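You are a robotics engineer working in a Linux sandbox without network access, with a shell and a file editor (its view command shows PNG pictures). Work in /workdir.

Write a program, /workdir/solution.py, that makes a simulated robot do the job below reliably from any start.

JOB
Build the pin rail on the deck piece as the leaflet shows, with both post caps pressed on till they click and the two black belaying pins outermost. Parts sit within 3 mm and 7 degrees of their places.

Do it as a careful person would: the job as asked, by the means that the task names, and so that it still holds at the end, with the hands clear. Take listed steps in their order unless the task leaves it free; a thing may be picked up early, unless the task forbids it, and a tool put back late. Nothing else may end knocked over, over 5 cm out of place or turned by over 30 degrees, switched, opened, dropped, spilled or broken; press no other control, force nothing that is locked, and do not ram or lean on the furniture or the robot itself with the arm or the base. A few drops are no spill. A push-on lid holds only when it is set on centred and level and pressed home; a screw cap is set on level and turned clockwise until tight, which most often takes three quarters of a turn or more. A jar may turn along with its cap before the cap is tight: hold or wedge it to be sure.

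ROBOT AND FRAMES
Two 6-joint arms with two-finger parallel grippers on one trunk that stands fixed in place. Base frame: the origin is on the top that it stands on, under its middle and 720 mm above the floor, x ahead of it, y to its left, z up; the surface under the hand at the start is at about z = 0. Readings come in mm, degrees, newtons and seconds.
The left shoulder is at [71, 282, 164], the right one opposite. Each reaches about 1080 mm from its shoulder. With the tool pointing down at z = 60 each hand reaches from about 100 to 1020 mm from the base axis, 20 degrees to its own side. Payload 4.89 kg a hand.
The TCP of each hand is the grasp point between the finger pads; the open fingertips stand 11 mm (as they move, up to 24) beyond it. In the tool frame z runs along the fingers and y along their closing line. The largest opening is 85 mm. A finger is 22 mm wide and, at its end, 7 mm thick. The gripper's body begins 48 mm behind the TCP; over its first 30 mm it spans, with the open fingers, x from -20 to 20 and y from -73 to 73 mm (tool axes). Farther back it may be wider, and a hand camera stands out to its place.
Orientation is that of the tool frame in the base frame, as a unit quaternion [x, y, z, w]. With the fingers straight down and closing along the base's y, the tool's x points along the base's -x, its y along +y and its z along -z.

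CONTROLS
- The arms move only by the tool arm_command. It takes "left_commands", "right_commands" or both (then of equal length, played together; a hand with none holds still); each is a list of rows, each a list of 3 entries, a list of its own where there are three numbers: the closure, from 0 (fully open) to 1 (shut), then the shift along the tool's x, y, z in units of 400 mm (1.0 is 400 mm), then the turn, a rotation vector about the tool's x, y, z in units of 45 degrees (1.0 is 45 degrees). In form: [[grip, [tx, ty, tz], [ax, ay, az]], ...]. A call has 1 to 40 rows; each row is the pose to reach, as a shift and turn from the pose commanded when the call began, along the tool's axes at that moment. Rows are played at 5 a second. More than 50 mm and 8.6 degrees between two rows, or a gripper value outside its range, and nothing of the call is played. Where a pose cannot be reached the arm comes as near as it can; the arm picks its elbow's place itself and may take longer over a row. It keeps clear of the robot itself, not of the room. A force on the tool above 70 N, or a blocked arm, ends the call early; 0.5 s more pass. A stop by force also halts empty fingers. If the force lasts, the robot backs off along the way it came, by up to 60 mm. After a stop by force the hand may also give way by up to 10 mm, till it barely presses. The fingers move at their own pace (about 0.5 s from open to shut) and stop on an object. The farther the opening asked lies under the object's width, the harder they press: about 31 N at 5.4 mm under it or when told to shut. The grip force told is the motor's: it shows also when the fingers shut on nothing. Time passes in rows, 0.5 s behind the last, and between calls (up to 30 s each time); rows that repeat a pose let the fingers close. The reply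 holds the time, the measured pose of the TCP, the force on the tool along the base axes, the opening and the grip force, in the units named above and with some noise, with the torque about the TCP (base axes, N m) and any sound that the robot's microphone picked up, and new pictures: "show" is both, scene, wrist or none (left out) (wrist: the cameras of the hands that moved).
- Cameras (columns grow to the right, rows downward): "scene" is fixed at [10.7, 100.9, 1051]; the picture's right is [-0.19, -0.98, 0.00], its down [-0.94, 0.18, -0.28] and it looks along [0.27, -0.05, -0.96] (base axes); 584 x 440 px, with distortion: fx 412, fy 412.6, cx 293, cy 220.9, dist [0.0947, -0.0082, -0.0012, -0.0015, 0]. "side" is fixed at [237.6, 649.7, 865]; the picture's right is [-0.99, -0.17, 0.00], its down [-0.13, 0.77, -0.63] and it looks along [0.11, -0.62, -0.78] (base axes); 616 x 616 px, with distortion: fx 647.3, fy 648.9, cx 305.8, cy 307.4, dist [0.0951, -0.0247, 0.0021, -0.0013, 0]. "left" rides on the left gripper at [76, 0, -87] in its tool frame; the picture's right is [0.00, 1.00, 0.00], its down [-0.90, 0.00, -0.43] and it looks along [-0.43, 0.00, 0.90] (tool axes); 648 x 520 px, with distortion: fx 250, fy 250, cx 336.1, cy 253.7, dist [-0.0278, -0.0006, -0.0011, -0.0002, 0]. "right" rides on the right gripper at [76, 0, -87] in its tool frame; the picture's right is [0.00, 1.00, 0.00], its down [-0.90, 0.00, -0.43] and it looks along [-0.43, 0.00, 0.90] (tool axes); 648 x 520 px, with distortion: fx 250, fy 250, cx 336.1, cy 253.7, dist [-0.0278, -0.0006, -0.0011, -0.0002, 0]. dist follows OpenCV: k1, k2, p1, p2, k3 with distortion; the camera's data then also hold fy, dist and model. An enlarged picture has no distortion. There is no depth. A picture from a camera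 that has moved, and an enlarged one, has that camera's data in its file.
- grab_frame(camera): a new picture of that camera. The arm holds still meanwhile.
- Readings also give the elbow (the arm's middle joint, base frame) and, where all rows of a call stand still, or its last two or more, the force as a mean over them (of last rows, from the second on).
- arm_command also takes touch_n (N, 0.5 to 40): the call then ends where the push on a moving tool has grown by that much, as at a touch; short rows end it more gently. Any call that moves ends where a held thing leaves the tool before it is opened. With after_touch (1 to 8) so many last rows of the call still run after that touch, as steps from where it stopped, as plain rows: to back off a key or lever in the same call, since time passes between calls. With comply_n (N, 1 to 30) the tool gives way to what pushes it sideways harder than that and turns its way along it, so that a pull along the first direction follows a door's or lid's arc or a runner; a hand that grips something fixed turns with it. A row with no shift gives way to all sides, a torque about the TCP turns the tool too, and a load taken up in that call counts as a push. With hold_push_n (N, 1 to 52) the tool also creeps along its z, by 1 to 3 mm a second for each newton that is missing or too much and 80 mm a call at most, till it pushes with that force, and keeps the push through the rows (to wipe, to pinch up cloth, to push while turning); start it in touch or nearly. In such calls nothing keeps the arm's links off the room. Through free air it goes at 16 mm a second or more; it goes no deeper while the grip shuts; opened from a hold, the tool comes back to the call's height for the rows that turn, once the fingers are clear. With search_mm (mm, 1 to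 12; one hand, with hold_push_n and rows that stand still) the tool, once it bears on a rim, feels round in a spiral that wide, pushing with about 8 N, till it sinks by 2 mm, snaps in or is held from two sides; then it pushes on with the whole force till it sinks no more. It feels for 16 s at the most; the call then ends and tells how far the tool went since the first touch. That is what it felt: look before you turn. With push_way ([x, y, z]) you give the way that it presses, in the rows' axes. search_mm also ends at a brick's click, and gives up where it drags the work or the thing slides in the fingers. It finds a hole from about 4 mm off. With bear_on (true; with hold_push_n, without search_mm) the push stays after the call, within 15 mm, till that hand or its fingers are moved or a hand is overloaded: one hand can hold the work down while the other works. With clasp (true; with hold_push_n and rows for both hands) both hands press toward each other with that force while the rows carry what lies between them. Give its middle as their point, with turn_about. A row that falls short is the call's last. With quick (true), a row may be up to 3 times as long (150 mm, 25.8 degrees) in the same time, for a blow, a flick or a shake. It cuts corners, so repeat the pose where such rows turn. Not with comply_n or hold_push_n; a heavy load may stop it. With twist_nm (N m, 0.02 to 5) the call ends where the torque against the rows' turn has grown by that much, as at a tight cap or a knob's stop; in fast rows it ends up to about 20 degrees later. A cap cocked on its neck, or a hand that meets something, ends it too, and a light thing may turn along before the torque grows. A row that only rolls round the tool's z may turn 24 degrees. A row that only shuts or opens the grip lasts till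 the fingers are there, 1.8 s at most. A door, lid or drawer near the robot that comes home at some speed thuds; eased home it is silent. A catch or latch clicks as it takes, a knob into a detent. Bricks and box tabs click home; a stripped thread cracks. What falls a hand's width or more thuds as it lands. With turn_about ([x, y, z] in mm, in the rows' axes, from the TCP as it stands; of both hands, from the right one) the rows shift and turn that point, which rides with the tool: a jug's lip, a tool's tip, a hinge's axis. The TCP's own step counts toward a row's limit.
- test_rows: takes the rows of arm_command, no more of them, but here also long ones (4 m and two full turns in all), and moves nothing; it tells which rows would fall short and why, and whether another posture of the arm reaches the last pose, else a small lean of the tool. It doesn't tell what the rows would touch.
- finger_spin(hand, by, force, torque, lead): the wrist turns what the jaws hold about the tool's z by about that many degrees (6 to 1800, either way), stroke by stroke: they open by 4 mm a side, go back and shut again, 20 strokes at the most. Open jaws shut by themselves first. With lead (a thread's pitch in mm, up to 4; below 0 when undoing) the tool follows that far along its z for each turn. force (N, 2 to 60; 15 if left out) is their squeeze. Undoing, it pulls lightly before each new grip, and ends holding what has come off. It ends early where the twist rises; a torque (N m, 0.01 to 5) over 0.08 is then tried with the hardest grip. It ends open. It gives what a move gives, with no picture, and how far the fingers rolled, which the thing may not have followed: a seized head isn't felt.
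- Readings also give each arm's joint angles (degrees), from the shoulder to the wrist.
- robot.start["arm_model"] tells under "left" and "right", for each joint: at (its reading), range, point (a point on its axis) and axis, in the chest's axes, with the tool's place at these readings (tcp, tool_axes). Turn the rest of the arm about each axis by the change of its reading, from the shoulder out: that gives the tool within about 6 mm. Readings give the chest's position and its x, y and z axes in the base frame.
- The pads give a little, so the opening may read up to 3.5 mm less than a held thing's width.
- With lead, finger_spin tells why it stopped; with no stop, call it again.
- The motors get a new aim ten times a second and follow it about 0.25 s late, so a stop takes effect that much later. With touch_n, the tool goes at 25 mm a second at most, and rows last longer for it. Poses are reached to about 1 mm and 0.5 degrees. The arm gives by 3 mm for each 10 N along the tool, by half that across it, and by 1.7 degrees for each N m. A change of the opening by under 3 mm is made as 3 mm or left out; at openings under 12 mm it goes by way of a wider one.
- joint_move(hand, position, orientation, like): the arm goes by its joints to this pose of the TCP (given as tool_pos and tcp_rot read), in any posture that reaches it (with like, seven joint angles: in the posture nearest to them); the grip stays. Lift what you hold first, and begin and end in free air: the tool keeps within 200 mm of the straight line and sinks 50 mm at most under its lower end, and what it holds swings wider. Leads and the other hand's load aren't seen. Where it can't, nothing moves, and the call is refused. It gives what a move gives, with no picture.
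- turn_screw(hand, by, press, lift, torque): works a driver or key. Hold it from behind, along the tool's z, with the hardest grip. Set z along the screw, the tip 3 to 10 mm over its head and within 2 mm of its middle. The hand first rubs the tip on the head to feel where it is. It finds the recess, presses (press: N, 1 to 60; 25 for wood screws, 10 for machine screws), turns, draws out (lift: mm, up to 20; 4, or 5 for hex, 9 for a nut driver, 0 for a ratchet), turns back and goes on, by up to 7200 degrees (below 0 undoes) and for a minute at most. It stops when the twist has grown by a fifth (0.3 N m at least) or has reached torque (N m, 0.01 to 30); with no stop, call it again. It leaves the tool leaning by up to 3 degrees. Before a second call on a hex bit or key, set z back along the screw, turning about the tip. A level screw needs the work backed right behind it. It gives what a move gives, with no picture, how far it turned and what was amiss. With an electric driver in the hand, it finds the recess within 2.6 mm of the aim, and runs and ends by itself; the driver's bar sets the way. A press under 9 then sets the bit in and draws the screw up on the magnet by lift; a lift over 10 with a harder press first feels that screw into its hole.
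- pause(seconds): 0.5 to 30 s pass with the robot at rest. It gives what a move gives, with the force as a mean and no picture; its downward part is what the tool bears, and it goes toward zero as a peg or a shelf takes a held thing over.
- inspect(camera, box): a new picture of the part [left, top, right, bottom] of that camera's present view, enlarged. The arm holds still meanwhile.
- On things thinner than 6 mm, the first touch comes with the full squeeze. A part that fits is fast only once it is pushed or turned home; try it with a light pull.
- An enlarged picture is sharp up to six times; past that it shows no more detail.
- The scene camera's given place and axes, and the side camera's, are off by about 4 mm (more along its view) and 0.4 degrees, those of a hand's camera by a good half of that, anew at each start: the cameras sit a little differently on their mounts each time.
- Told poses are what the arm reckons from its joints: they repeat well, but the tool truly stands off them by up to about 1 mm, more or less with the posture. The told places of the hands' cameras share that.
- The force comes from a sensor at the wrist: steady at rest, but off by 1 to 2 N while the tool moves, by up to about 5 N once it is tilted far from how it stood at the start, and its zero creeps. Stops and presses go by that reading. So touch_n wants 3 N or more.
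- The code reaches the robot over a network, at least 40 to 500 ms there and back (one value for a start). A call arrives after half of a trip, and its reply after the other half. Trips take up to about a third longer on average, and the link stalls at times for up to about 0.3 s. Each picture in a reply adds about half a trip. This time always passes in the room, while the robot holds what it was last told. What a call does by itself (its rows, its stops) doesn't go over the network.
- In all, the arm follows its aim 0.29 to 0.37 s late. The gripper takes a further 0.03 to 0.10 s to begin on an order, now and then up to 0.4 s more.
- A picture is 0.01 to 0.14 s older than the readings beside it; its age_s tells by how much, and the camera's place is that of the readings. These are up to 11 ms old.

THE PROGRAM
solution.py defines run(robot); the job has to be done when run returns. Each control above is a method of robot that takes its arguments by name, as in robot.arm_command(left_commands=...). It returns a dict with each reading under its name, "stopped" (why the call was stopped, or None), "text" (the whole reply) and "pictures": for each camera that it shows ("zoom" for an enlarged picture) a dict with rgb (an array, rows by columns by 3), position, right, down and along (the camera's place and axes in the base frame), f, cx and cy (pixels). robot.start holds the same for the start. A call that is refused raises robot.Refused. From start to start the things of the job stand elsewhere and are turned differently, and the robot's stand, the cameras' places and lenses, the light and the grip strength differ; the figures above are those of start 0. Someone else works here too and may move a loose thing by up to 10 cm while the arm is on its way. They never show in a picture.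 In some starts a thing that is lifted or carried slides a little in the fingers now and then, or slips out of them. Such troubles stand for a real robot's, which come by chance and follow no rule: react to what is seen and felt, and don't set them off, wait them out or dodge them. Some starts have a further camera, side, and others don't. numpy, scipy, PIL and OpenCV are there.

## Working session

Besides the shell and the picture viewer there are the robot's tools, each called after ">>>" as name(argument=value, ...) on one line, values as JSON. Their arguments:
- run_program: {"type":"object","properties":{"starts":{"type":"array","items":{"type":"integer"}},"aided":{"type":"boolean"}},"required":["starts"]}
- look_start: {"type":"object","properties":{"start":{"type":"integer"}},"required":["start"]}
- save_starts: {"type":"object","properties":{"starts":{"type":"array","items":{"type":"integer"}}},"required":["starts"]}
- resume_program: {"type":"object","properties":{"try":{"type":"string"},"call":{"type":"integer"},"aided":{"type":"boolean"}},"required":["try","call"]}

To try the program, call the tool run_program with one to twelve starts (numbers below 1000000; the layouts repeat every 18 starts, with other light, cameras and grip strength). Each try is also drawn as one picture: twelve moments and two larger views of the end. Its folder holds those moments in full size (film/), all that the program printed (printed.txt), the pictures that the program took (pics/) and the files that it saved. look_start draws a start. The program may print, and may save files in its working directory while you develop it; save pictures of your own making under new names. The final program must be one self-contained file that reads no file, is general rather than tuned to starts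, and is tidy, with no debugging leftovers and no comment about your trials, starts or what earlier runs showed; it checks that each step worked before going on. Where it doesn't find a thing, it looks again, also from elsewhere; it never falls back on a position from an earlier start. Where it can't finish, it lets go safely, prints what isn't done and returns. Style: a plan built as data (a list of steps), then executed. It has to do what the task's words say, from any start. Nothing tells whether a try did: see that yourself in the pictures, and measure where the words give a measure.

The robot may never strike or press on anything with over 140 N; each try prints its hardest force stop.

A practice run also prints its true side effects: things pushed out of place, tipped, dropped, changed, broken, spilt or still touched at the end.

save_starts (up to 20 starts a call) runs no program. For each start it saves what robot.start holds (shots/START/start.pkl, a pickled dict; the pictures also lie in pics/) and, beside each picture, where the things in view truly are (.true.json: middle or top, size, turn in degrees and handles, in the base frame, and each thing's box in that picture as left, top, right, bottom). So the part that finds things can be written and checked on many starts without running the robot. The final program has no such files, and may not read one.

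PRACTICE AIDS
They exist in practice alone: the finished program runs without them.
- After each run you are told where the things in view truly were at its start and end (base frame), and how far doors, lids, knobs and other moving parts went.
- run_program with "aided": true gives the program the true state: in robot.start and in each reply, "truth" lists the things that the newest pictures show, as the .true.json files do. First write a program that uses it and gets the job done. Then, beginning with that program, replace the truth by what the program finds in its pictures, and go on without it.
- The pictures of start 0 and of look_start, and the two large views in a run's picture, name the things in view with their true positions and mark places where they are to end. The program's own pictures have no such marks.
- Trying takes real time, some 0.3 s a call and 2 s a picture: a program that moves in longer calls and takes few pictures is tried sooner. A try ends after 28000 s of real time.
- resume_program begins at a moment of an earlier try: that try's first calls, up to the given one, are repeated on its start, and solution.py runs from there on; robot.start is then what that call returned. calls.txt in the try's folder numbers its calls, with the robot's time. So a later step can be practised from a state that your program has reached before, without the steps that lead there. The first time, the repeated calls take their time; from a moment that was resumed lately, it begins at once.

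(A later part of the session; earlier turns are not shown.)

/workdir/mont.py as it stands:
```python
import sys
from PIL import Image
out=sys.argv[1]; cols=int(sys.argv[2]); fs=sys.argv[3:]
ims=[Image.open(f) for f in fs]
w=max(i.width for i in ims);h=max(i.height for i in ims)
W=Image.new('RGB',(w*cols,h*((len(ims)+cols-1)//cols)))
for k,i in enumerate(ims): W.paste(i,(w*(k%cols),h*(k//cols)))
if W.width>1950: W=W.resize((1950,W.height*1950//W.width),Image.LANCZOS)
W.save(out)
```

```bash
cd /workdir; python3 mont.py tmp/m.jpg 3 runs/012_start1/o*_12_survey.jpg runs/012_start2/o*_12_survey.jpg runs/012_start5/o*_12_survey.jpg runs/012_start5/o*_193_track.jpg $(ls runs/012_start5/o*_2[01]?_survey.jpg | head -2); sed -n '/^\[193 /,/^\[222 /p' runs/012_start5/log.txt | cut -c1-160
```

```text
[193 365s] track cap q 0.98 fill 0.99 [280.6 150.8  16.5] err [-1.4 -0.2 -1.5] inhand [ 4.67 -0.32 78.18] [-55.43  -0.36  14.48]
[194 367s]    cmd right 2  [286.7, 148.0, 93.9] F [-0.2, 0.1, 0.3] gap 40.8 
[195 370s]    cmd right 11 {'touch_n': 5} [286.9, 148.4, 44.2] F [-0.1, 0.8, -0.1] gap 40.8 
[196 372s]    cmd right 4 {'touch_n': 4} [287.0, 148.4, 37.7] F [0.1, 0.6, -0.7] gap 40.8 
[197 374s]    cmd right 3  [287.0, 148.4, 37.9] F [0.2, 0.9, -0.1] gap 20.0 
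[198 376s]    cmd right 6  [287.0, 148.1, 78.2] F [-0.3, 0.1, -1.3] gap 20.0 
[199 379s]    cmd right 12  [295.9, 147.2, 83.4] F [0.7, 1.3, -0.8] gap 20.0 
[200 382s]    cmd right 6  [296.0, 147.1, 48.5] F [0.1, 1.4, -1.2] gap 20.0 
[201 383s]    cmd right 3  [296.0, 147.2, 49.3] F [0.2, 1.6, -1.6] gap 20.0 
[202 385s]    cmd right 3  [295.9, 147.1, 49.2] F [0.3, 1.2, -1.3] gap 20.0 
[203 388s]    cmd right 12 {'touch_n': 6} [296.2, 146.7, 36.7] F [-0.2, 2.2, 0.7] gap 20.0 
[203 388s] misfit lower cap [ 0.35 -1.47] q 0.98
[204 390s]    cmd right 3  [296.2, 146.7, 35.8] F [0.1, 0.7, -0.3] gap 28.8 
[205 392s]    cmd right 6  [296.1, 146.6, 85.7] F [0.4, 1.2, -1.0] gap 28.8 
[207 399s]    cmd right 26  [299.8, 148.0, 185.9] F [-0.8, 0.7, -0.7] gap 85.2 
[208 402s]    cmd right 11  [300.8, 150.5, 191.2] F [-0.9, 1.1, -0.1] gap 85.2 
[211 407s]    cmd right 14  [337.1, -134.5, 293.7] F [-0.3, 0.0, -0.9] gap 85.2 
[214 412s]    cmd right 12  [312.7, 90.1, 297.6] F [-0.9, 0.0, -0.3] gap 85.2 
[215 412s] holders ['black pin', 'black pin', 'wooden pin', 'wooden pin', 'wooden pin', 'wooden pin', 'post', 'post', 'rail', 'cap']
[215 412s]   blobs 212 cap []
[215 412s]   blobs 215 cap []
[217 415s]    cmd right 6  [312.8, 89.9, 298.6] F [-0.9, 0.2, 0.1] gap 85.2 
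[220 421s]    cmd right 17  [295.3, -234.3, 291.8] F [-0.7, 0.6, 0.3] gap 85.2 
[223 426s]    cmd right 18  [468.1, 90.0, 263.3] F [0.6, 1.7, -1.4] gap 85.2 
[226 431s]    cmd right 13  [469.3, -190.8, 263.1] F [0.7, 1.5, -1.2] gap 85.2 
[227 431s] holders ['black pin', 'black pin', 'wooden pin', 'wooden pin', 'wooden pin', 'wooden pin', 'post', 'post', 'rail', 'cap']
[227 431s]   blobs 218 cap []
[227 431s]   blobs 221 cap []
[227 431s]   blobs 224 cap []
[227 431s]   blobs 227 cap []
[229 439s]    cmd right 23  [381.6, 349.6, 298.4] F [-0.6, 0.6, -0.2] gap 85.2 
[231 439s]    test right hand would fall short: row 3, 4, 5 (row 3: the arm would meet the other arm; short by 56.0 mm and 0.0 degrees; another posture of the a
[233 445s]    cmd right 17  [176.5, 63.8, 293.6] F [-0.7, 1.7, -0.1] gap 85.2 
[236 449s]    cmd right 11  [233.1, -144.0, 281.7] F [0.9, -0.1, -1.1] gap 85.2 
[239 454s]    cmd right 14  [407.6, -394.0, 293.9] F [0.1, -0.2, -0.9] gap 85.2 
[240 454s] holders ['black pin', 'black pin', 'wooden pin', 'wooden pin', 'wooden pin', 'wooden pin', 'post', 'post', 'rail', 'cap']
[240 454s]   blobs 230 cap []
[240 454s]   blobs 234 cap []
[240 454s]   blobs 237 cap []
[240 454s]   blobs 240 cap [(-0.62, [234.0, -283.0])]
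[240 454s] >>> Trouble with 'set the left cap': no loose cap is to be seen
[241 457s]    cmd right 2  [407.6, -394.0, 293.9] F [0.0, -0.1, -1.1] gap 85.2 
[243 461s]    cmd right 13  [337.7, -134.5, 292.5] F [0.1, -0.3, -0.5] gap 85.2 
[246 465s]    cmd right 12  [313.4, 89.9, 297.0] F [-0.9, -0.2, -0.1] gap 85.2 
[247 465s] holders ['black pin', 'black pin', 'wooden pin', 'wooden pin', 'wooden pin', 'wooden pin', 'post', 'post', 'rail', 'cap']
[247 465s]   blobs 244 cap []
[247 465s]   blobs 247 cap []
[249 469s]    cmd right 6  [313.4, 89.8, 297.0] F [-1.2, -0.2, -0.3] gap 85.2 
[252 474s]    cmd right 17  [295.9, -234.3, 293.7] F [-1.1, 0.8, 0.7] gap 85.2 
[255 480s]    cmd right 18  [468.7, 89.9, 262.6] F [0.8, 1.3, -1.0] gap 85.2 
[258 485s]    cmd right 13  [468.2, -190.2, 263.0] F [1.3, 2.0, -0.8] gap 85.2 
[259 485s] holders ['black pin', 'black pin', 'wooden pin', 'wooden pin', 'wooden pin', 'wooden pin', 'post', 'post', 'rail', 'cap']
[259 485s]   blobs 250 cap []
[259 485s]   blobs 253 cap []
[259 485s]   blobs 256 cap []
[259 485s]   blobs 259 cap [(-2.3, [293.0, -296.0]), (-1.1, [354.0, -296.0])]
[261 492s]    cmd right 23  [382.4, 350.1, 297.5] F [-0.8, 0.3, -0.1] gap 85.2 
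[263 492s]    test right hand would fall short: row 3, 4, 5 (row 3: the arm would meet the other arm; short by 54.0 mm and 0.0 degrees; another posture of the a
[265 498s]    cmd right 17  [176.8, 63.7, 293.2] F [-0.4, 1.3, 0.2] gap 85.2 
[268 502s]    cmd right 11  [233.3, -143.5, 281.3] F [0.6, 0.0, -0.4] gap 85.2 
[271 507s]    cmd right 14  [407.2, -394.4, 294.7] F [0.0, -0.1, -0.8] gap 85.2 
[272 507s] holders ['black pin', 'black pin', 'wooden pin', 'wooden pin', 'wooden pin', 'wooden pin', 'post', 'post', 'rail', 'cap']
[272 507s]   blobs 262 cap []
[272 507s]   blobs 266 cap []
[272 507s]   blobs 269 cap [(-3.55, [328.0, -186.0]), (-0.88, [355.0, -213.0])]
[272 507s]   blobs 272 cap [(-3.56, [232.0, -299.0]), (-1.78, [233.0, -272.0]), (-4.76, [273.0, -297.0]), (-1.61, [285.0, -254.0]), (-2.58, [341.0, -301.0]), (-
[272 507s] >>> Trouble with 'set the left cap': no loose cap is to be seen
[273 510s]    cmd right 2  [407.2, -394.4, 294.7] F [0.0, -0.5, -0.6] gap 85.2 
[275 514s]    cmd right 13  [336.2, -134.8, 293.9] F [0.0, -0.3, -0.1] gap 85.2 
[278 518s]    cmd right 12  [311.5, 89.5, 298.5] F [-1.1, 0.2, -0.2] gap 85.2 
[279 518s] holders ['black pin', 'black pin', 'wooden pin', 'wooden pin', 'wooden pin', 'wooden pin', 'post', 'post', 'rail', 'cap']
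[279 518s]   blobs 276 cap [(-1.51, [241.0, -294.0]), (-4.71, [391.0, -106.0])]
[279 518s]   blobs 279 cap []
[281 522s]    cmd right 6  [312.5, 89.6, 298.7] F [-0.1, 0.2, -0.6] gap 85.2 
[284 528s]    cmd right 17  [295.2, -234.1, 292.9] F [-0.6, 0.5, -0.1] gap 85.2 
[287 533s]    cmd right 18  [468.1, 89.6, 262.9] F [0.4, 1.2, -1.3] gap 85.2 
[290 538s]    cmd right 13  [467.8, -190.3, 263.0] F [0.8, 1.4, -1.3] gap 85.2 
[291 538s] holders ['black pin', 'black pin', 'wooden pin', 'wooden pin', 'wooden pin', 'wooden pin', 'post', 'post', 'rail', 'cap']
[291 538s]   blobs 282 cap []
[291 538s]   blobs 285 cap []
[291 538s]   blobs 288 cap []
[291 538s]   blobs 291 cap [(-4.09, [266.0, -299.0]), (-0.86, [301.0, -256.0]), (-0.98, [294.0, -294.0])]
[293 546s]    cmd right 23  [382.6, 349.6, 297.8] F [-0.6, -0.5, -0.2] gap 85.2 
[295 546s]    test right hand would fall short: row 3, 4, 5 (row 3: the arm would meet the other arm; short by 54.0 mm and 0.0 degrees; another posture of the a
[297 551s]    cmd right 17  [177.5, 63.9, 293.8] F [-1.1, 0.8, -0.5] gap 85.2 
[300 556s]    cmd right 11  [232.6, -143.6, 281.0] F [0.9, 0.2, -1.0] gap 85.2 
[303 560s]    cmd right 14  [406.6, -394.8, 292.3] F [0.2, 0.2, -0.7] gap 85.2 
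[304 560s] holders ['black pin', 'black pin', 'wooden pin', 'wooden pin', 'wooden pin', 'wooden pin', 'post', 'post', 'rail', 'cap']
[304 560s]   blobs 294 cap []
[304 560s]   blobs 298 cap []
[304 560s]   blobs 301 cap [(-0.39, [297.0, -283.0]), (-1.11, [351.0, -206.0])]
[304 560s]   blobs 304 cap [(-1.09, [230.0, -285.0]), (-2.41, [278.0, -247.0]), (-1.25, [293.0, -299.0]), (-0.35, [360.0, -255.0])]
[306 565s]    cmd right 10  [376.4, -254.5, 194.0] F [-0.6, -0.2, 0.0] gap 85.2 
[309 569s]    cmd right 7  [312.6, -282.3, 193.7] F [-0.6, -0.4, -0.2] gap 85.2 
[312 573s]    cmd right 10  [390.1, -252.1, 164.2] F [1.0, 0.4, -0.6] gap 85.2 
[313 573s] locate cap [ 297. -283.   20.] 1.4s None
[313 573s] >>> Trouble with 'set the left cap': no loose cap is to be seen
[314 577s]    cmd right 4  [390.0, -252.3, 200.2] F [1.2, -0.1, -1.5] gap 85.2 
[316 581s]    cmd right 10  [336.5, -134.7, 293.2] F [0.3, -0.3, -0.6] gap 85.2 
[319 585s]    cmd right 12  [312.7, 89.6, 297.7] F [-0.9, -0.4, -0.1] gap 85.2 
[320 585s] holders ['black pin', 'black pin', 'wooden pin', 'wooden pin', 'wooden pin', 'wooden pin', 'post', 'post', 'rail', 'cap']
[320 585s]   blobs 317 cap []
[320 585s]   blobs 320 cap []
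[322 589s]    cmd right 6  [312.7, 89.5, 297.7] F [-0.8, -0.3, -0.2] gap 85.2 
[325 594s]    cmd right 17  [296.7, -233.6, 292.2] F [-1.1, 0.4, 0.1] gap 85.2 
[328 600s]    cmd right 18  [469.1, 89.3, 264.0] F [0.9, 0.9, -0.8] gap 85.2 
[331 605s]    cmd right 13  [468.5, -191.0, 263.7] F [1.1, 1.0, -1.0] gap 85.2 
[332 605s] holders ['black pin', 'black pin', 'wooden pin', 'wooden pin', 'wooden pin', 'wooden pin', 'post', 'post', 'rail', 'cap']
[332 605s]   blobs 323 cap []
[332 605s]   blobs 326 cap [(-4.48, [333.0, -186.0]), (-2.21, [397.0, -299.0])]
[332 605s]   blobs 329 cap [(-3.11, [372.0, -121.0])]
[332 605s]   blobs 332 cap [(-0.81, [292.0, -250.0]), (-1.22, [292.0, -290.0]), (-0.27, [364.0, -234.0])]
[334 610s]    cmd right 11  [380.0, -233.8, 193.6] F [-0.7, 0.0, -0.4] gap 85.2 
[337 614s]    cmd right 10  [458.0, -204.6, 164.6] F [1.0, 0.5, -0.7] gap 85.2 
[338 614s] locate cap [ 364. -234.   20.] 0.5s None
[340 621s]    cmd right 22  [382.8, 349.2, 299.2] F [0.0, -0.5, 0.4] gap 85.2 
[342 621s]    test right hand would fall short: row 3, 4, 5 (row 3: the arm would meet the other arm; short by 53.0 mm and 0.0 degrees; another posture of the a
[344 627s]    cmd right 17  [177.1, 63.9, 293.7] F [-1.0, 0.6, -0.5] gap 85.2 
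[347 631s]    cmd right 11  [233.8, -144.0, 280.2] F [-0.2, -0.1, -0.9] gap 85.2 
[350 636s]    cmd right 14  [407.0, -394.4, 292.1] F [-0.6, -0.3, -0.4] gap 85.2 
[351 636s] holders ['black pin', 'black pin', 'wooden pin', 'wooden pin', 'wooden pin', 'wooden pin', 'post', 'post', 'rail', 'cap']
[351 636s]   blobs 341 cap []
[351 636s]   blobs 345 cap []
[351 636s]   blobs 348 cap []
[351 636s]   blobs 351 cap [(-1.58, [238.0, -279.0]), (-3.22, [283.0, -298.0]), (-1.07, [296.0, -270.0])]
[351 636s] >>> Trouble with 'set the left cap': no loose cap is to be seen
[352 639s]    cmd right 2  [406.9, -394.4, 292.1] F [-0.5, -0.2, -0.3] gap 85.2 
[354 644s]    cmd right 16  [343.7, -50.3, 280.8] F [-1.0, -0.3, -0.1] gap 85.2 
[355 644s] deck q 0.95 [-0.16 -0.    0.63] [ 0.07 -0.15  0.01] now [330.15 -50.32] -0.11
[355 644s] misfit shows_seated post [ 0.34 -0.84] q 0.98
[355 644s] deck q 0.95 [-0.1   0.02  0.69] [ 0.06 -0.1  -0.01] now [330.09 -50.26] -0.12
[355 644s] misfit shows_seated post [0.51 0.13] q 0.96
[355 644s] deck q 0.95 [-0.2  -0.08  0.82] [ 0.13 -0.11  0.01] now [330.02 -50.19] -0.12
[355 644s] misfit shows_seated rail [ 0.61 -0.1 ] q 0.95
[355 644s] deck q 0.93 [-0.57  0.16  0.73] [ 0.01 -0.27 -0.05] now [329.98 -50.01] -0.17
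[355 644s] misfit shows_seated cap [0.24 1.29] q 0.91
[357 648s]    cmd right 8  [336.6, -135.1, 292.6] F [-0.3, -0.2, -0.4] gap 85.2 
[360 652s]    cmd right 12  [312.2, 89.7, 297.6] F [-0.6, -0.3, -0.4] gap 85.2 
[361 652s] holders ['black pin', 'black pin', 'wooden pin', 'wooden pin', 'wooden pin', 'wooden pin', 'post', 'post', 'rail', 'cap']
[361 652s]   blobs 358 cap []
[361 652s]   blobs 361 cap []
[363 656s]    cmd right 6  [312.2, 89.7, 297.6] F [-0.4, -0.3, -0.6] gap 85.2 
[366 661s]    cmd right 17  [296.3, -234.2, 292.6] F [-0.9, 0.1, 0.2] gap 85.2 
[369 667s]    cmd right 18  [468.7, 90.0, 263.9] F [0.4, 0.9, -0.4] gap 85.2 
[372 672s]    cmd right 13  [468.2, -189.8, 263.3] F [0.6, 1.5, -0.7] gap 85.2 
[373 672s] holders ['black pin', 'black pin', 'wooden pin', 'wooden pin', 'wooden pin', 'wooden pin', 'post', 'post', 'rail', 'cap']
[373 672s]   blobs 364 cap []
[373 672s]   blobs 367 cap []
[373 672s]   blobs 370 cap []
[373 672s]   blobs 373 cap [(-0.35, [234.0, -264.0]), (-0.63, [289.0, -267.0]), (-4.82, [352.0, -299.0])]
[375 677s]    cmd right 12  [250.8, -263.9, 192.9] F [-0.9, -0.1, 0.4] gap 85.2 
[378 685s]    cmd right 26  [381.2, 349.8, 297.7] F [-0.7, -0.2, -0.1] gap 85.2 
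[379 686s]    cmd right 2  [382.6, 349.7, 298.6] F [-0.9, -0.4, -0.7] gap 85.2 
[381 686s]    test right hand would fall short: row 3, 4, 5 (row 3: the arm would meet the other arm; short by 54.0 mm and 0.0 degrees; another posture of the a
[383 692s]    cmd right 17  [176.5, 64.6, 293.7] F [-1.6, 0.7, -0.1] gap 85.2 
[386 696s]    cmd right 11  [232.5, -143.5, 281.1] F [0.9, -0.3, 0.0] gap 85.2 
[389 701s]    cmd right 14  [406.2, -394.9, 292.7] F [0.1, -0.1, 0.1] gap 85.2 
[390 701s] holders ['black pin', 'black pin', 'wooden pin', 'wooden pin', 'wooden pin', 'wooden pin', 'post', 'post', 'rail', 'cap']
[390 701s]   blobs 380 cap []
[390 701s]   blobs 384 cap []
[390 701s]   blobs 387 cap [(-0.99, [346.0, -200.0])]
[390 701s]   blobs 390 cap [(-1.18, [233.0, -271.0]), (-0.14, [325.0, -270.0]), (-0.16, [429.0, -268.0]), (-0.13, [437.0, -203.0])]
[392 706s]    cmd right 11  [452.0, -202.3, 193.6] F [-0.9, -0.9, 0.4] gap 85.2 
[395 710s]    cmd right 9  [341.2, -269.5, 193.1] F [-0.8, -0.6, -0.2] gap 85.2 
[398 715s]    cmd right 11  [431.0, -269.9, 159.0] F [0.5, 1.1, -0.7] gap 85.2 
[399 715s] locate cap [ 325. -270.   20.] 0.9s None
[401 720s]    cmd right 11  [444.4, -268.3, 194.3] F [-1.1, -0.5, -0.4] gap 85.2 
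[402 720s] >>> Trouble with 'set the left cap': no loose cap is to be seen
[403 722s]    cmd right 2  [444.5, -268.3, 199.5] F [-1.0, 0.1, -0.5] gap 85.2 
[405 726s]    cmd right 11  [336.5, -134.6, 293.1] F [0.0, -0.9, -0.4] gap 85.2 
[408 730s]    cmd right 12  [313.1, 89.6, 297.8] F [-0.5, -0.3, 0.3] gap 85.2 
[409 730s] holders ['black pin', 'black pin', 'wooden pin', 'wooden pin', 'wooden pin', 'wooden pin', 'post', 'post', 'rail', 'cap']
[409 730s]   blobs 406 cap []
[409 730s]   blobs 409 cap []
[411 734s]    cmd right 6  [313.1, 89.5, 297.8] F [-1.0, -0.5, 0.1] gap 85.2 
[414 740s]    cmd right 17  [295.4, -234.0, 292.6] F [-1.6, -0.2, 0.4] gap 85.2 
[417 745s]    cmd right 18  [468.4, 90.0, 262.9] F [0.8, 0.3, -0.5] gap 85.2 
[420 750s]    cmd right 13  [468.7, -190.3, 263.0] F [0.1, 0.8, -0.6] gap 85.2 
[421 750s] holders ['black pin', 'black pin', 'wooden pin', 'wooden pin', 'wooden pin', 'wooden pin', 'post', 'post', 'rail', 'cap']
[421 750s]   blobs 412 cap [(-3.67, [395.0, 41.0])]
[421 750s]   blobs 415 cap []
[421 750s]   blobs 418 cap []
[421 750s]   blobs 421 cap [(-2.1, [294.0, -199.0])]
[423 757s]    cmd right 23  [381.8, 349.1, 298.6] F [-0.9, -0.4, 0.0] gap 85.2 
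[425 757s]    test right hand would fall short: row 3, 4, 5 (row 3: the arm would meet the other arm; short by 54.0 mm and 0.0 degrees; another posture of the a
[427 763s]    cmd right 17  [176.7, 64.8, 292.5] F [-1.0, 0.2, 0.2] gap 85.2 
[430 768s]    cmd right 11  [232.9, -143.6, 281.3] F [0.5, -0.3, -0.6] gap 85.2 
[433 773s]    cmd right 14  [407.2, -394.8, 293.4] F [-0.1, -0.8, -0.3] gap 85.2 
[434 773s] holders ['black pin', 'black pin', 'wooden pin', 'wooden pin', 'wooden pin', 'wooden pin', 'post', 'post', 'rail', 'cap']
[434 773s]   blobs 424 cap []
[434 773s]   blobs 428 cap []
[434 773s]   blobs 431 cap [(-1.01, [294.0, -207.0]), (-1.11, [352.0, -203.0])]
[434 773s]   blobs 434 cap [(-2.84, [226.0, -288.0]), (-1.49, [268.0, -300.0]), (-1.7, [295.0, -262.0]), (-1.65, [328.0, -301.0]), (-0.55, [363.0, -253.0])]
[434 773s] >>> Trouble with 'set the left cap': no loose cap is to be seen
[435 776s]    cmd right 2  [407.2, -394.8, 293.4] F [-0.7, -1.2, -0.1] gap 85.2 
< truncated lines 196-259 >
...]    cmd right 18  [467.9, 90.0, 263.6] F [0.1, 0.4, -0.9] gap 85.2 
[526 925s]    cmd right 13  [467.9, -190.6, 263.6] F [0.9, 1.0, -1.0] gap 85.2 
[527 925s] holders ['black pin', 'black pin', 'wooden pin', 'wooden pin', 'wooden pin', 'wooden pin', 'post', 'post', 'rail', 'cap']
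[527 925s]   blobs 518 cap [(-3.73, [374.0, 146.0])]
[527 925s]   blobs 521 cap [(-0.34, [297.0, -274.0]), (-0.25, [358.0, -262.0])]
[527 925s]   blobs 524 cap [(-1.44, [363.0, 100.0])]
[527 925s]   blobs 527 cap [(-0.46, [291.0, -268.0]), (-1.94, [301.0, -203.0]), (-0.48, [360.0, -274.0]), (-3.14, [374.0, -111.0])]
[529 930s]    cmd right 11  [374.3, -262.2, 194.1] F [-0.9, -0.2, 0.4] gap 85.2 
[532 934s]    cmd right 7  [312.9, -273.7, 193.6] F [-0.7, -0.8, 0.3] gap 85.2 
[535 938s]    cmd right 10  [390.6, -244.2, 163.9] F [1.2, 0.3, -0.5] gap 85.2 
[536 938s] locate cap [ 297. -274.   20.] 0.2s None
[538 946s]    cmd right 23  [384.7, 349.7, 297.1] F [-0.7, -0.3, 0.0] gap 85.2 
[540 946s]    test right hand would fall short: row 3, 4, 5 (row 3: the arm would meet the other arm; short by 53.0 mm and 0.0 degrees; another posture of the a
[542 951s]    cmd right 17  [176.2, 64.4, 294.1] F [-0.9, 0.3, 0.0] gap 85.2 
[545 956s]    cmd right 11  [232.8, -143.0, 282.8] F [0.8, -0.2, 0.4] gap 85.2 
[548 960s]    cmd right 14  [406.8, -394.8, 293.4] F [0.3, -0.6, 0.3] gap 85.2 
[549 960s] holders ['black pin', 'black pin', 'wooden pin', 'wooden pin', 'wooden pin', 'wooden pin', 'post', 'post', 'rail', 'cap']
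[549 960s]   blobs 539 cap []
[549 960s]   blobs 543 cap []
[549 960s]   blobs 546 cap [(-0.34, [349.0, -202.0])]
[549 960s]   blobs 549 cap [(-1.49, [234.0, -287.0]), (-0.96, [292.0, -269.0]), (-2.35, [339.0, -301.0]), (-0.96, [358.0, -233.0]), (-1.17, [410.0, -300.0])]
[551 966s]    cmd right 11  [364.5, -202.1, 193.4] F [-1.0, -0.3, 0.0] gap 85.2 
[552 966s] >>> Trouble with 'set the left cap': no loose cap is to be seen
[553 968s]    cmd right 2  [364.3, -202.0, 199.9] F [-0.8, -0.3, 0.0] gap 85.2 
[555 972s]    cmd right 10  [343.3, -50.0, 281.3] F [-0.7, -0.8, 0.6] gap 85.2 
[556 972s] deck q 0.92 [-0.09  0.14  0.56] [ 0.01 -0.26 -0.03] now [330.1  -49.87] -0.19
[556 972s] misfit shows_seated post [ 0.12 -0.04] q 0.98
[556 972s] deck q 0.92 [-0.07  0.08  0.53] [-0.03 -0.26 -0.02] now [330.16 -49.8 ] -0.21
[556 972s] misfit shows_seated post [ 0.33 -0.22] q 0.90
[556 972s] deck q 0.92 [-0.29  0.05  0.56] [-0.01 -0.26 -0.01] now [330.19 -49.77] -0.21
[556 972s] misfit shows_seated rail [0.1  0.04] q 0.96
[556 972s] deck q 0.92 [-0.4   0.01  0.56] [ 0.01 -0.26 -0.  ] now [330.21 -49.75] -0.21
[556 972s] misfit shows_seated cap [0.14 1.27] q 0.84
[558 976s]    cmd right 8  [336.3, -134.7, 293.5] F [-0.1, 0.1, -0.4] gap 85.2 
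[561 980s]    cmd right 12  [312.8, 89.7, 297.7] F [-0.6, -0.3, 0.1] gap 85.2 
[562 980s] holders ['black pin', 'black pin', 'wooden pin', 'wooden pin', 'wooden pin', 'wooden pin', 'post', 'post', 'rail', 'cap']
[562 980s]   blobs 559 cap []
[562 980s]   blobs 562 cap []
[564 984s]    cmd right 6  [312.8, 89.6, 297.7] F [-0.6, -0.3, 0.2] gap 85.2 
[567 989s]    cmd right 17  [295.2, -234.2, 292.8] F [-0.8, 0.7, 0.0] gap 85.2 
[570 995s]    cmd right 18  [468.0, 89.7, 263.0] F [1.1, 0.8, -0.8] gap 85.2 
[573 999s]    cmd right 13  [468.3, -190.3, 263.3] F [0.6, 1.8, -0.8] gap 85.2 
[574 999s] holders ['black pin', 'black pin', 'wooden pin', 'wooden pin', 'wooden pin', 'wooden pin', 'post', 'post', 'rail', 'cap']
[574 999s]   blobs 565 cap []
[574 999s]   blobs 568 cap []
[574 999s]   blobs 571 cap []
[574 999s]   blobs 574 cap [(-1.4, [283.0, -295.0])]
[576 1007s]    cmd right 23  [382.7, 349.8, 298.0] F [-0.5, -0.5, -0.3] gap 85.2 
[578 1007s]    test right hand would fall short: row 3, 4, 5 (row 3: the arm would meet the other arm; short by 51.0 mm and 0.0 degrees; another posture of the 
[580 1013s]    cmd right 17  [177.8, 63.9, 293.1] F [-1.4, 0.6, 0.5] gap 85.2 
[583 1017s]    cmd right 11  [233.5, -143.3, 281.3] F [1.0, -0.5, -0.8] gap 85.2 
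[586 1022s]    cmd right 14  [407.0, -394.6, 292.3] F [-0.3, 0.2, -0.1] gap 85.2 
[587 1022s] holders ['black pin', 'black pin', 'wooden pin', 'wooden pin', 'wooden pin', 'wooden pin', 'post', 'post', 'rail', 'cap']
[587 1022s]   blobs 577 cap []
[587 1022s]   blobs 581 cap []
[587 1022s]   blobs 584 cap [(-0.32, [314.0, -265.0])]
[587 1022s]   blobs 587 cap [(-1.29, [227.0, -285.0]), (-1.97, [281.0, -293.0]), (-2.7, [286.0, -253.0]), (-5.44, [302.0, -291.0]), (-0.33, [355.0, -253.0])]
[589 1027s]    cmd right 10  [329.5, -264.9, 193.1] F [-0.3, 0.2, -0.1] gap 85.2 
[592 1031s]    cmd right 10  [407.8, -235.2, 163.9] F [0.8, -0.4, -0.5] gap 85.2 
[593 1031s] locate cap [ 314. -265.   20.] 1.4s None
[595 1036s]    cmd right 10  [371.6, -253.1, 193.8] F [-0.8, -0.8, 0.0] gap 85.2 
[596 1036s] >>> Trouble with 'set the left cap': no loose cap is to be seen
[597 1039s]    cmd right 2  [371.2, -253.3, 199.8] F [-0.6, -0.2, -0.3] gap 85.2 
[599 1042s]    cmd right 10  [336.0, -135.1, 293.1] F [0.2, -0.3, -0.3] gap 85.2 
[602 1047s]    cmd right 12  [311.6, 89.6, 298.6] F [-1.3, -0.6, -0.3] gap 85.2 
[603 1047s] holders ['black pin', 'black pin', 'wooden pin', 'wooden pin', 'wooden pin', 'wooden pin', 'post', 'post', 'rail', 'cap']
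[603 1047s]   blobs 600 cap []
[603 1047s]   blobs 603 cap []
[605 1050s]    cmd right 6  [312.7, 89.5, 298.3] F [-1.4, -0.1, -0.7] gap 85.2 
[608 1056s]    cmd right 17  [295.4, -233.5, 292.6] F [-1.1, 0.3, 0.1] gap 85.2 
[611 1062s]    cmd right 18  [468.5, 89.5, 263.5] F [1.1, 0.5, -0.2] gap 85.2 
[614 1066s]    cmd right 13  [468.5, -190.7, 263.9] F [0.4, 1.4, -0.5] gap 85.2 
[615 1066s] holders ['black pin', 'black pin', 'wooden pin', 'wooden pin', 'wooden pin', 'wooden pin', 'post', 'post', 'rail', 'cap']
[615 1066s]   blobs 606 cap []
[615 1066s]   blobs 609 cap []
[615 1066s]   blobs 612 cap []
[615 1066s]   blobs 615 cap [(-1.84, [233.0, -274.0]), (-2.31, [283.0, -297.0]), (-0.79, [298.0, -258.0]), (-0.42, [359.0, -264.0]), (-0.63, [373.0, -198.0]), (
[617 1072s]    cmd right 11  [453.8, -246.6, 194.0] F [-1.7, -0.3, 0.3] gap 85.2 
[620 1076s]    cmd right 11  [431.0, -53.4, 193.0] F [-1.2, -0.6, -0.2] gap 85.2 
[623 1080s]    cmd right 8  [453.5, -128.0, 193.7] F [-0.9, 0.1, 0.0] gap 85.2 
[626 1085s]    cmd right 10  [446.4, 29.4, 193.7] F [-1.0, -0.1, 0.0] gap 85.2 
[629 1090s]    cmd right 16  [382.1, 350.0, 297.3] F [-0.9, -0.4, 0.3] gap 85.2 
[631 1090s]    test right hand would fall short: row 3, 4, 5 (row 3: the arm would meet the other arm; short by 56.0 mm and 0.0 degrees; another posture of the 
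[633 1096s]    cmd right 17  [176.5, 63.8, 293.1] F [-1.3, 0.7, -0.3] gap 85.2 
[636 1100s]    cmd right 11  [233.2, -142.9, 281.3] F [0.6, -0.5, -0.3] gap 85.2 
[639 1106s]    cmd right 14  [407.0, -394.7, 292.5] F [0.2, -0.8, -0.2] gap 85.2 
[640 1106s] holders ['black pin', 'black pin', 'wooden pin', 'wooden pin', 'wooden pin', 'wooden pin', 'post', 'post', 'rail', 'cap']
[640 1106s]   blobs 630 cap [(-4.17, [448.0, 77.0])]
[640 1106s]   blobs 634 cap []
[640 1106s]   blobs 637 cap [(-0.27, [317.0, -268.0]), (-5.04, [288.0, -36.0]), (-1.98, [347.0, -203.0])]
[640 1106s]   blobs 640 cap [(-0.98, [230.0, -281.0]), (-2.09, [289.0, -290.0]), (-1.01, [291.0, -251.0])]
[642 1110s]    cmd right 10  [333.3, -267.8, 193.6] F [-0.4, -0.4, 0.3] gap 85.2 
[643 1110s] >>> Trouble with 'set the left cap': no loose cap is to be seen
[644 1113s]    cmd right 2  [333.4, -267.9, 200.0] F [-0.7, -0.2, -0.2] gap 85.2 
[646 1116s]    cmd right 10  [336.8, -134.5, 293.5] F [0.1, -0.8, -0.6] gap 85.2 
[649 1121s]    cmd right 12  [312.7, 90.1, 297.9] F [-0.9, -0.3, 0.0] gap 85.2 
[650 1121s] holders ['black pin', 'black pin', 'wooden pin', 'wooden pin', 'wooden pin', 'wooden pin', 'post', 'post', 'rail', 'cap']
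[650 1121s]   blobs 647 cap [(-6.59, [282.0, 10.0])]
[650 1121s]   blobs 650 cap []
[652 1124s]    cmd right 6  [312.7, 90.1, 297.9] F [-0.9, -0.4, 0.2] gap 85.2 
[655 1130s]    cmd right 17  [295.7, -233.8, 293.1] F [-0.6, -0.5, 0.2] gap 85.2 
[658 1135s]    cmd right 18  [468.8, 89.7, 263.1] F [0.8, 0.1, -0.3] gap 85.2 
[661 1140s]    cmd right 13  [468.9, -190.7, 263.4] F [0.3, 1.0, -0.8] gap 85.2 
[662 1140s] holders ['black pin', 'black pin', 'wooden pin', 'wooden pin', 'wooden pin', 'wooden pin', 'post', 'post', 'rail', 'cap']
[662 1140s]   blobs 653 cap []
[662 1140s]   blobs 656 cap [(-3.07, [313.0, -188.0])]
[662 1140s]   blobs 659 cap []
[662 1140s]   blobs 662 cap [(-0.56, [237.0, -259.0]), (-1.41, [295.0, -253.0]), (-1.77, [290.0, -292.0])]
[664 1148s]    cmd right 23  [382.1, 349.2, 297.8] F [-0.2, -0.4, -0.4] gap 85.2 
[666 1148s]    test right hand would fall short: row 3, 4, 5 (row 3: the arm would meet the other arm; short by 54.0 mm and 0.0 degrees; another posture of the 
[668 1153s]    cmd right 17  [177.3, 63.8, 293.7] F [-0.6, 0.3, -0.1] gap 85.2 
[671 1158s]    cmd right 11  [233.0, -143.3, 280.8] F [0.6, -0.9, -0.7] gap 85.2 
[674 1163s]    cmd right 14  [407.2, -394.8, 293.5] F [0.0, -0.7, -0.6] gap 85.2 
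[675 1163s] holders ['black pin', 'black pin', 'wooden pin', 'wooden pin', 'wooden pin', 'wooden pin', 'post', 'post', 'rail', 'cap']
[675 1163s]   blobs 665 cap []
[675 1163s]   blobs 669 cap [(-5.38, [283.0, 28.0])]
[675 1163s]   blobs 672 cap [(-0.4, [348.0, -199.0])]
[675 1163s]   blobs 675 cap [(-1.35, [233.0, -290.0]), (-1.4, [280.0, -299.0]), (-2.07, [277.0, -251.0]), (-5.22, [307.0, -272.0]), (-2.12, [349.0, -300.0])]
[677 1168s]    cmd right 11  [378.5, -231.7, 188.5] F [-1.0, 0.5, 0.3] gap 85.2 
[678 1168s] >>> Trouble with 'set the left cap': no loose cap is to be seen
[679 1170s]    cmd right 2  [378.6, -231.9, 200.0] F [-0.4, 0.5, -0.8] gap 85.2 
[681 1173s]    cmd right 10  [336.6, -134.8, 293.5] F [0.2, -0.8, -0.5] gap 85.2 
[684 1178s]    cmd right 12  [313.1, 89.9, 297.9] F [-1.1, -0.2, 0.4] gap 85.2 
[685 1178s] holders ['black pin', 'black pin', 'wooden pin', 'wooden pin', 'wooden pin', 'wooden pin', 'post', 'post', 'rail', 'cap']
[685 1178s]   blobs 682 cap []
[685 1178s]   blobs 685 cap []
[687 1181s]    cmd right 6  [313.1, 89.8, 297.9] F [-1.2, -0.3, 0.3] gap 85.2 
[690 1187s]    cmd right 17  [296.2, -233.7, 292.7] F [-1.4, 0.0, -0.1] gap 85.2 
[693 1192s]    cmd right 18  [469.0, 89.7, 263.2] F [0.0, 0.2, -0.6] gap 85.2 
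[696 1197s]    cmd right 13  [468.1, -190.3, 262.8] F [0.9, 0.6, -0.5] gap 85.2 
[697 1197s] holders ['black pin', 'black pin', 'wooden pin', 'wooden pin', 'wooden pin', 'wooden pin', 'post', 'post', 'rail', 'cap']
[697 1197s]   blobs 688 cap []
[697 1197s]   blobs 691 cap [(-3.38, [325.0, -301.0])]
[697 1197s]   blobs 694 cap [(-2.67, [415.0, 197.0])]
[697 1197s]   blobs 697 cap [(-0.65, [234.0, -263.0]), (-1.13, [291.0, -220.0]), (-1.11, [296.0, -271.0]), (-0.51, [356.0, -279.0]), (-0.22, [375.0, -186.0])]
[699 1202s]    cmd right 11  [391.0, -186.1, 193.3] F [-0.9, -0.8, 0.4] gap 85.2 
[702 1209s]    cmd right 22  [381.1, 349.8, 298.1] F [-0.9, -0.5, 0.1] gap 85.2 
[704 1209s]    test right hand would fall short: row 3, 4, 5 (row 3: the arm would meet the other arm; short by 59.0 mm and 0.0 degrees; another posture of the 
[706 1215s]    cmd right 17  [176.9, 64.1, 292.8] F [-1.0, 0.3, 0.1] gap 85.2 
[709 1219s]    cmd right 11  [232.7, -143.9, 280.9] F [0.8, -0.4, -0.5] gap 85.2 
[712 1224s]    cmd right 14  [406.8, -394.4, 293.1] F [-0.4, -0.5, 0.4] gap 85.2 
[713 1224s] holders ['black pin', 'black pin', 'wooden pin', 'wooden pin', 'wooden pin', 'wooden pin', 'post', 'post', 'rail', 'cap']
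[713 1224s]   blobs 703 cap []
[713 1224s]   blobs 707 cap []
[713 1224s]   blobs 710 cap []
[713 1224s]   blobs 713 cap [(-1.13, [235.0, -281.0]), (-0.71, [289.0, -262.0]), (-4.74, [277.0, -304.0])]
[713 1224s] >>> Trouble with 'set the left cap': no loose cap is to be seen
[714 1227s]    cmd right 2  [406.8, -394.4, 293.1] F [0.0, -0.6, 0.1] gap 85.2 
[716 1231s]    cmd right 13  [336.0, -135.2, 293.4] F [0.4, -1.3, -0.4] gap 85.2 
[719 1235s]    cmd right 12  [312.8, 89.7, 298.0] F [-0.4, -0.2, 0.1] gap 85.2 
[720 1235s] holders ['black pin', 'black pin', 'wooden pin', 'wooden pin', 'wooden pin', 'wooden pin', 'post', 'post', 'rail', 'cap']
[720 1235s]   blobs 717 cap []
[720 1235s]   blobs 720 cap []
[722 1239s]    cmd right 6  [312.8, 89.6, 298.0] F [-0.8, -0.1, 0.0] gap 85.2 
[725 1245s]    cmd right 17  [295.9, -234.2, 292.5] F [-0.2, 0.5, 0.4] gap 85.2 
[728 1250s]    cmd right 18  [468.0, 89.8, 263.5] F [0.6, 0.5, -0.5] gap 85.2 
[731 1255s]    cmd right 13  [468.9, -190.4, 262.7] F [0.6, 1.1, -0.5] gap 85.2 
[732 1255s] holders ['black pin', 'black pin', 'wooden pin', 'wooden pin', 'wooden pin', 'wooden pin', 'post', 'post', 'rail', 'cap']
[732 1255s]   blobs 723 cap []
[732 1255s]   blobs 726 cap [(-3.83, [323.0, -300.0])]
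[732 1255s]   blobs 729 cap []
[732 1255s]   blobs 732 cap [(-1.23, [234.0, -273.0]), (-1.09, [278.0, -261.0]), (-3.48, [343.0, -296.0]), (-2.42, [365.0, -246.0]), (-0.55, [373.0, -200.0]), (
[734 1263s]    cmd right 23  [382.1, 349.4, 299.1] F [-0.6, -0.6, 0.4] gap 85.2 
[736 1263s]    test right hand would fall short: row 3, 4, 5 (row 3: the arm would meet the other arm; short by 54.0 mm and 0.0 degrees; another posture of the 
[738 1269s]    cmd right 17  [177.0, 63.9, 293.5] F [-0.8, 1.3, 0.5] gap 85.2 
[741 1273s]    cmd right 11  [232.8, -143.2, 281.8] F [1.3, -0.8, -0.6] gap 85.2 
[744 1278s]    cmd right 14  [406.4, -394.9, 293.8] F [0.0, 0.6, -0.4] gap 85.2 
[745 1278s] holders ['black pin', 'black pin', 'wooden pin', 'wooden pin', 'wooden pin', 'wooden pin', 'post', 'post', 'rail', 'cap']
[745 1278s]   blobs 735 cap []
[745 1278s]   blobs 739 cap []
[745 1278s]   blobs 742 cap [(-2.67, [353.0, -216.0])]
[745 1278s]   blobs 745 cap [(-0.72, [235.0, -288.0]), (-2.87, [279.0, -300.0]), (-2.55, [284.0, -250.0])]
[745 1278s] >>> Trouble with 'set the left cap': no loose cap is to be seen
[746 1281s]    cmd right 2  [406.4, -394.8, 293.8] F [-0.4, 0.2, -0.5] gap 85.2 
[748 1286s]    cmd right 16  [344.6, -49.4, 281.6] F [-0.3, -1.0, 0.4] gap 85.2 
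[749 1286s] deck q 0.90 [-0.27 -0.08  0.64] [ 0.02 -0.28 -0.01] now [330.13 -49.82] -0.22
[749 1286s] misfit shows_seated post [0.2 0.1] q 0.98
[749 1286s] deck q 0.90 [-0.21 -0.04  0.7 ] [-0.03 -0.29 -0.01] now [330.08 -49.88] -0.23
[749 1286s] misfit shows_seated post [ 0.45 -0.22] q 0.90
[749 1286s] deck q 0.90 [-0.38 -0.01  0.76] [-0.01 -0.29 -0.  ] now [330.06 -49.91] -0.23
[749 1286s] misfit shows_seated rail [0.07 0.16] q 0.97
[749 1286s] deck q 0.91 [-0.45 -0.02  0.63] [ 0.02 -0.28  0.  ] now [330.06 -49.89] -0.23
[749 1286s] misfit shows_seated cap [0.31 1.37] q 0.87
[750 1291s]    cmd right 16  [540.0, -380.3, 369.7] F [0.2, 0.7, 0.7] gap 85.2 
[750 1291s] >>> Not done: set the left cap, press the right cap, press the left cap, set a black pin in hole 1, set a wooden pin in hole 2, set a wooden pin in 
[750 1291s] cpu 96.86420077800001
```

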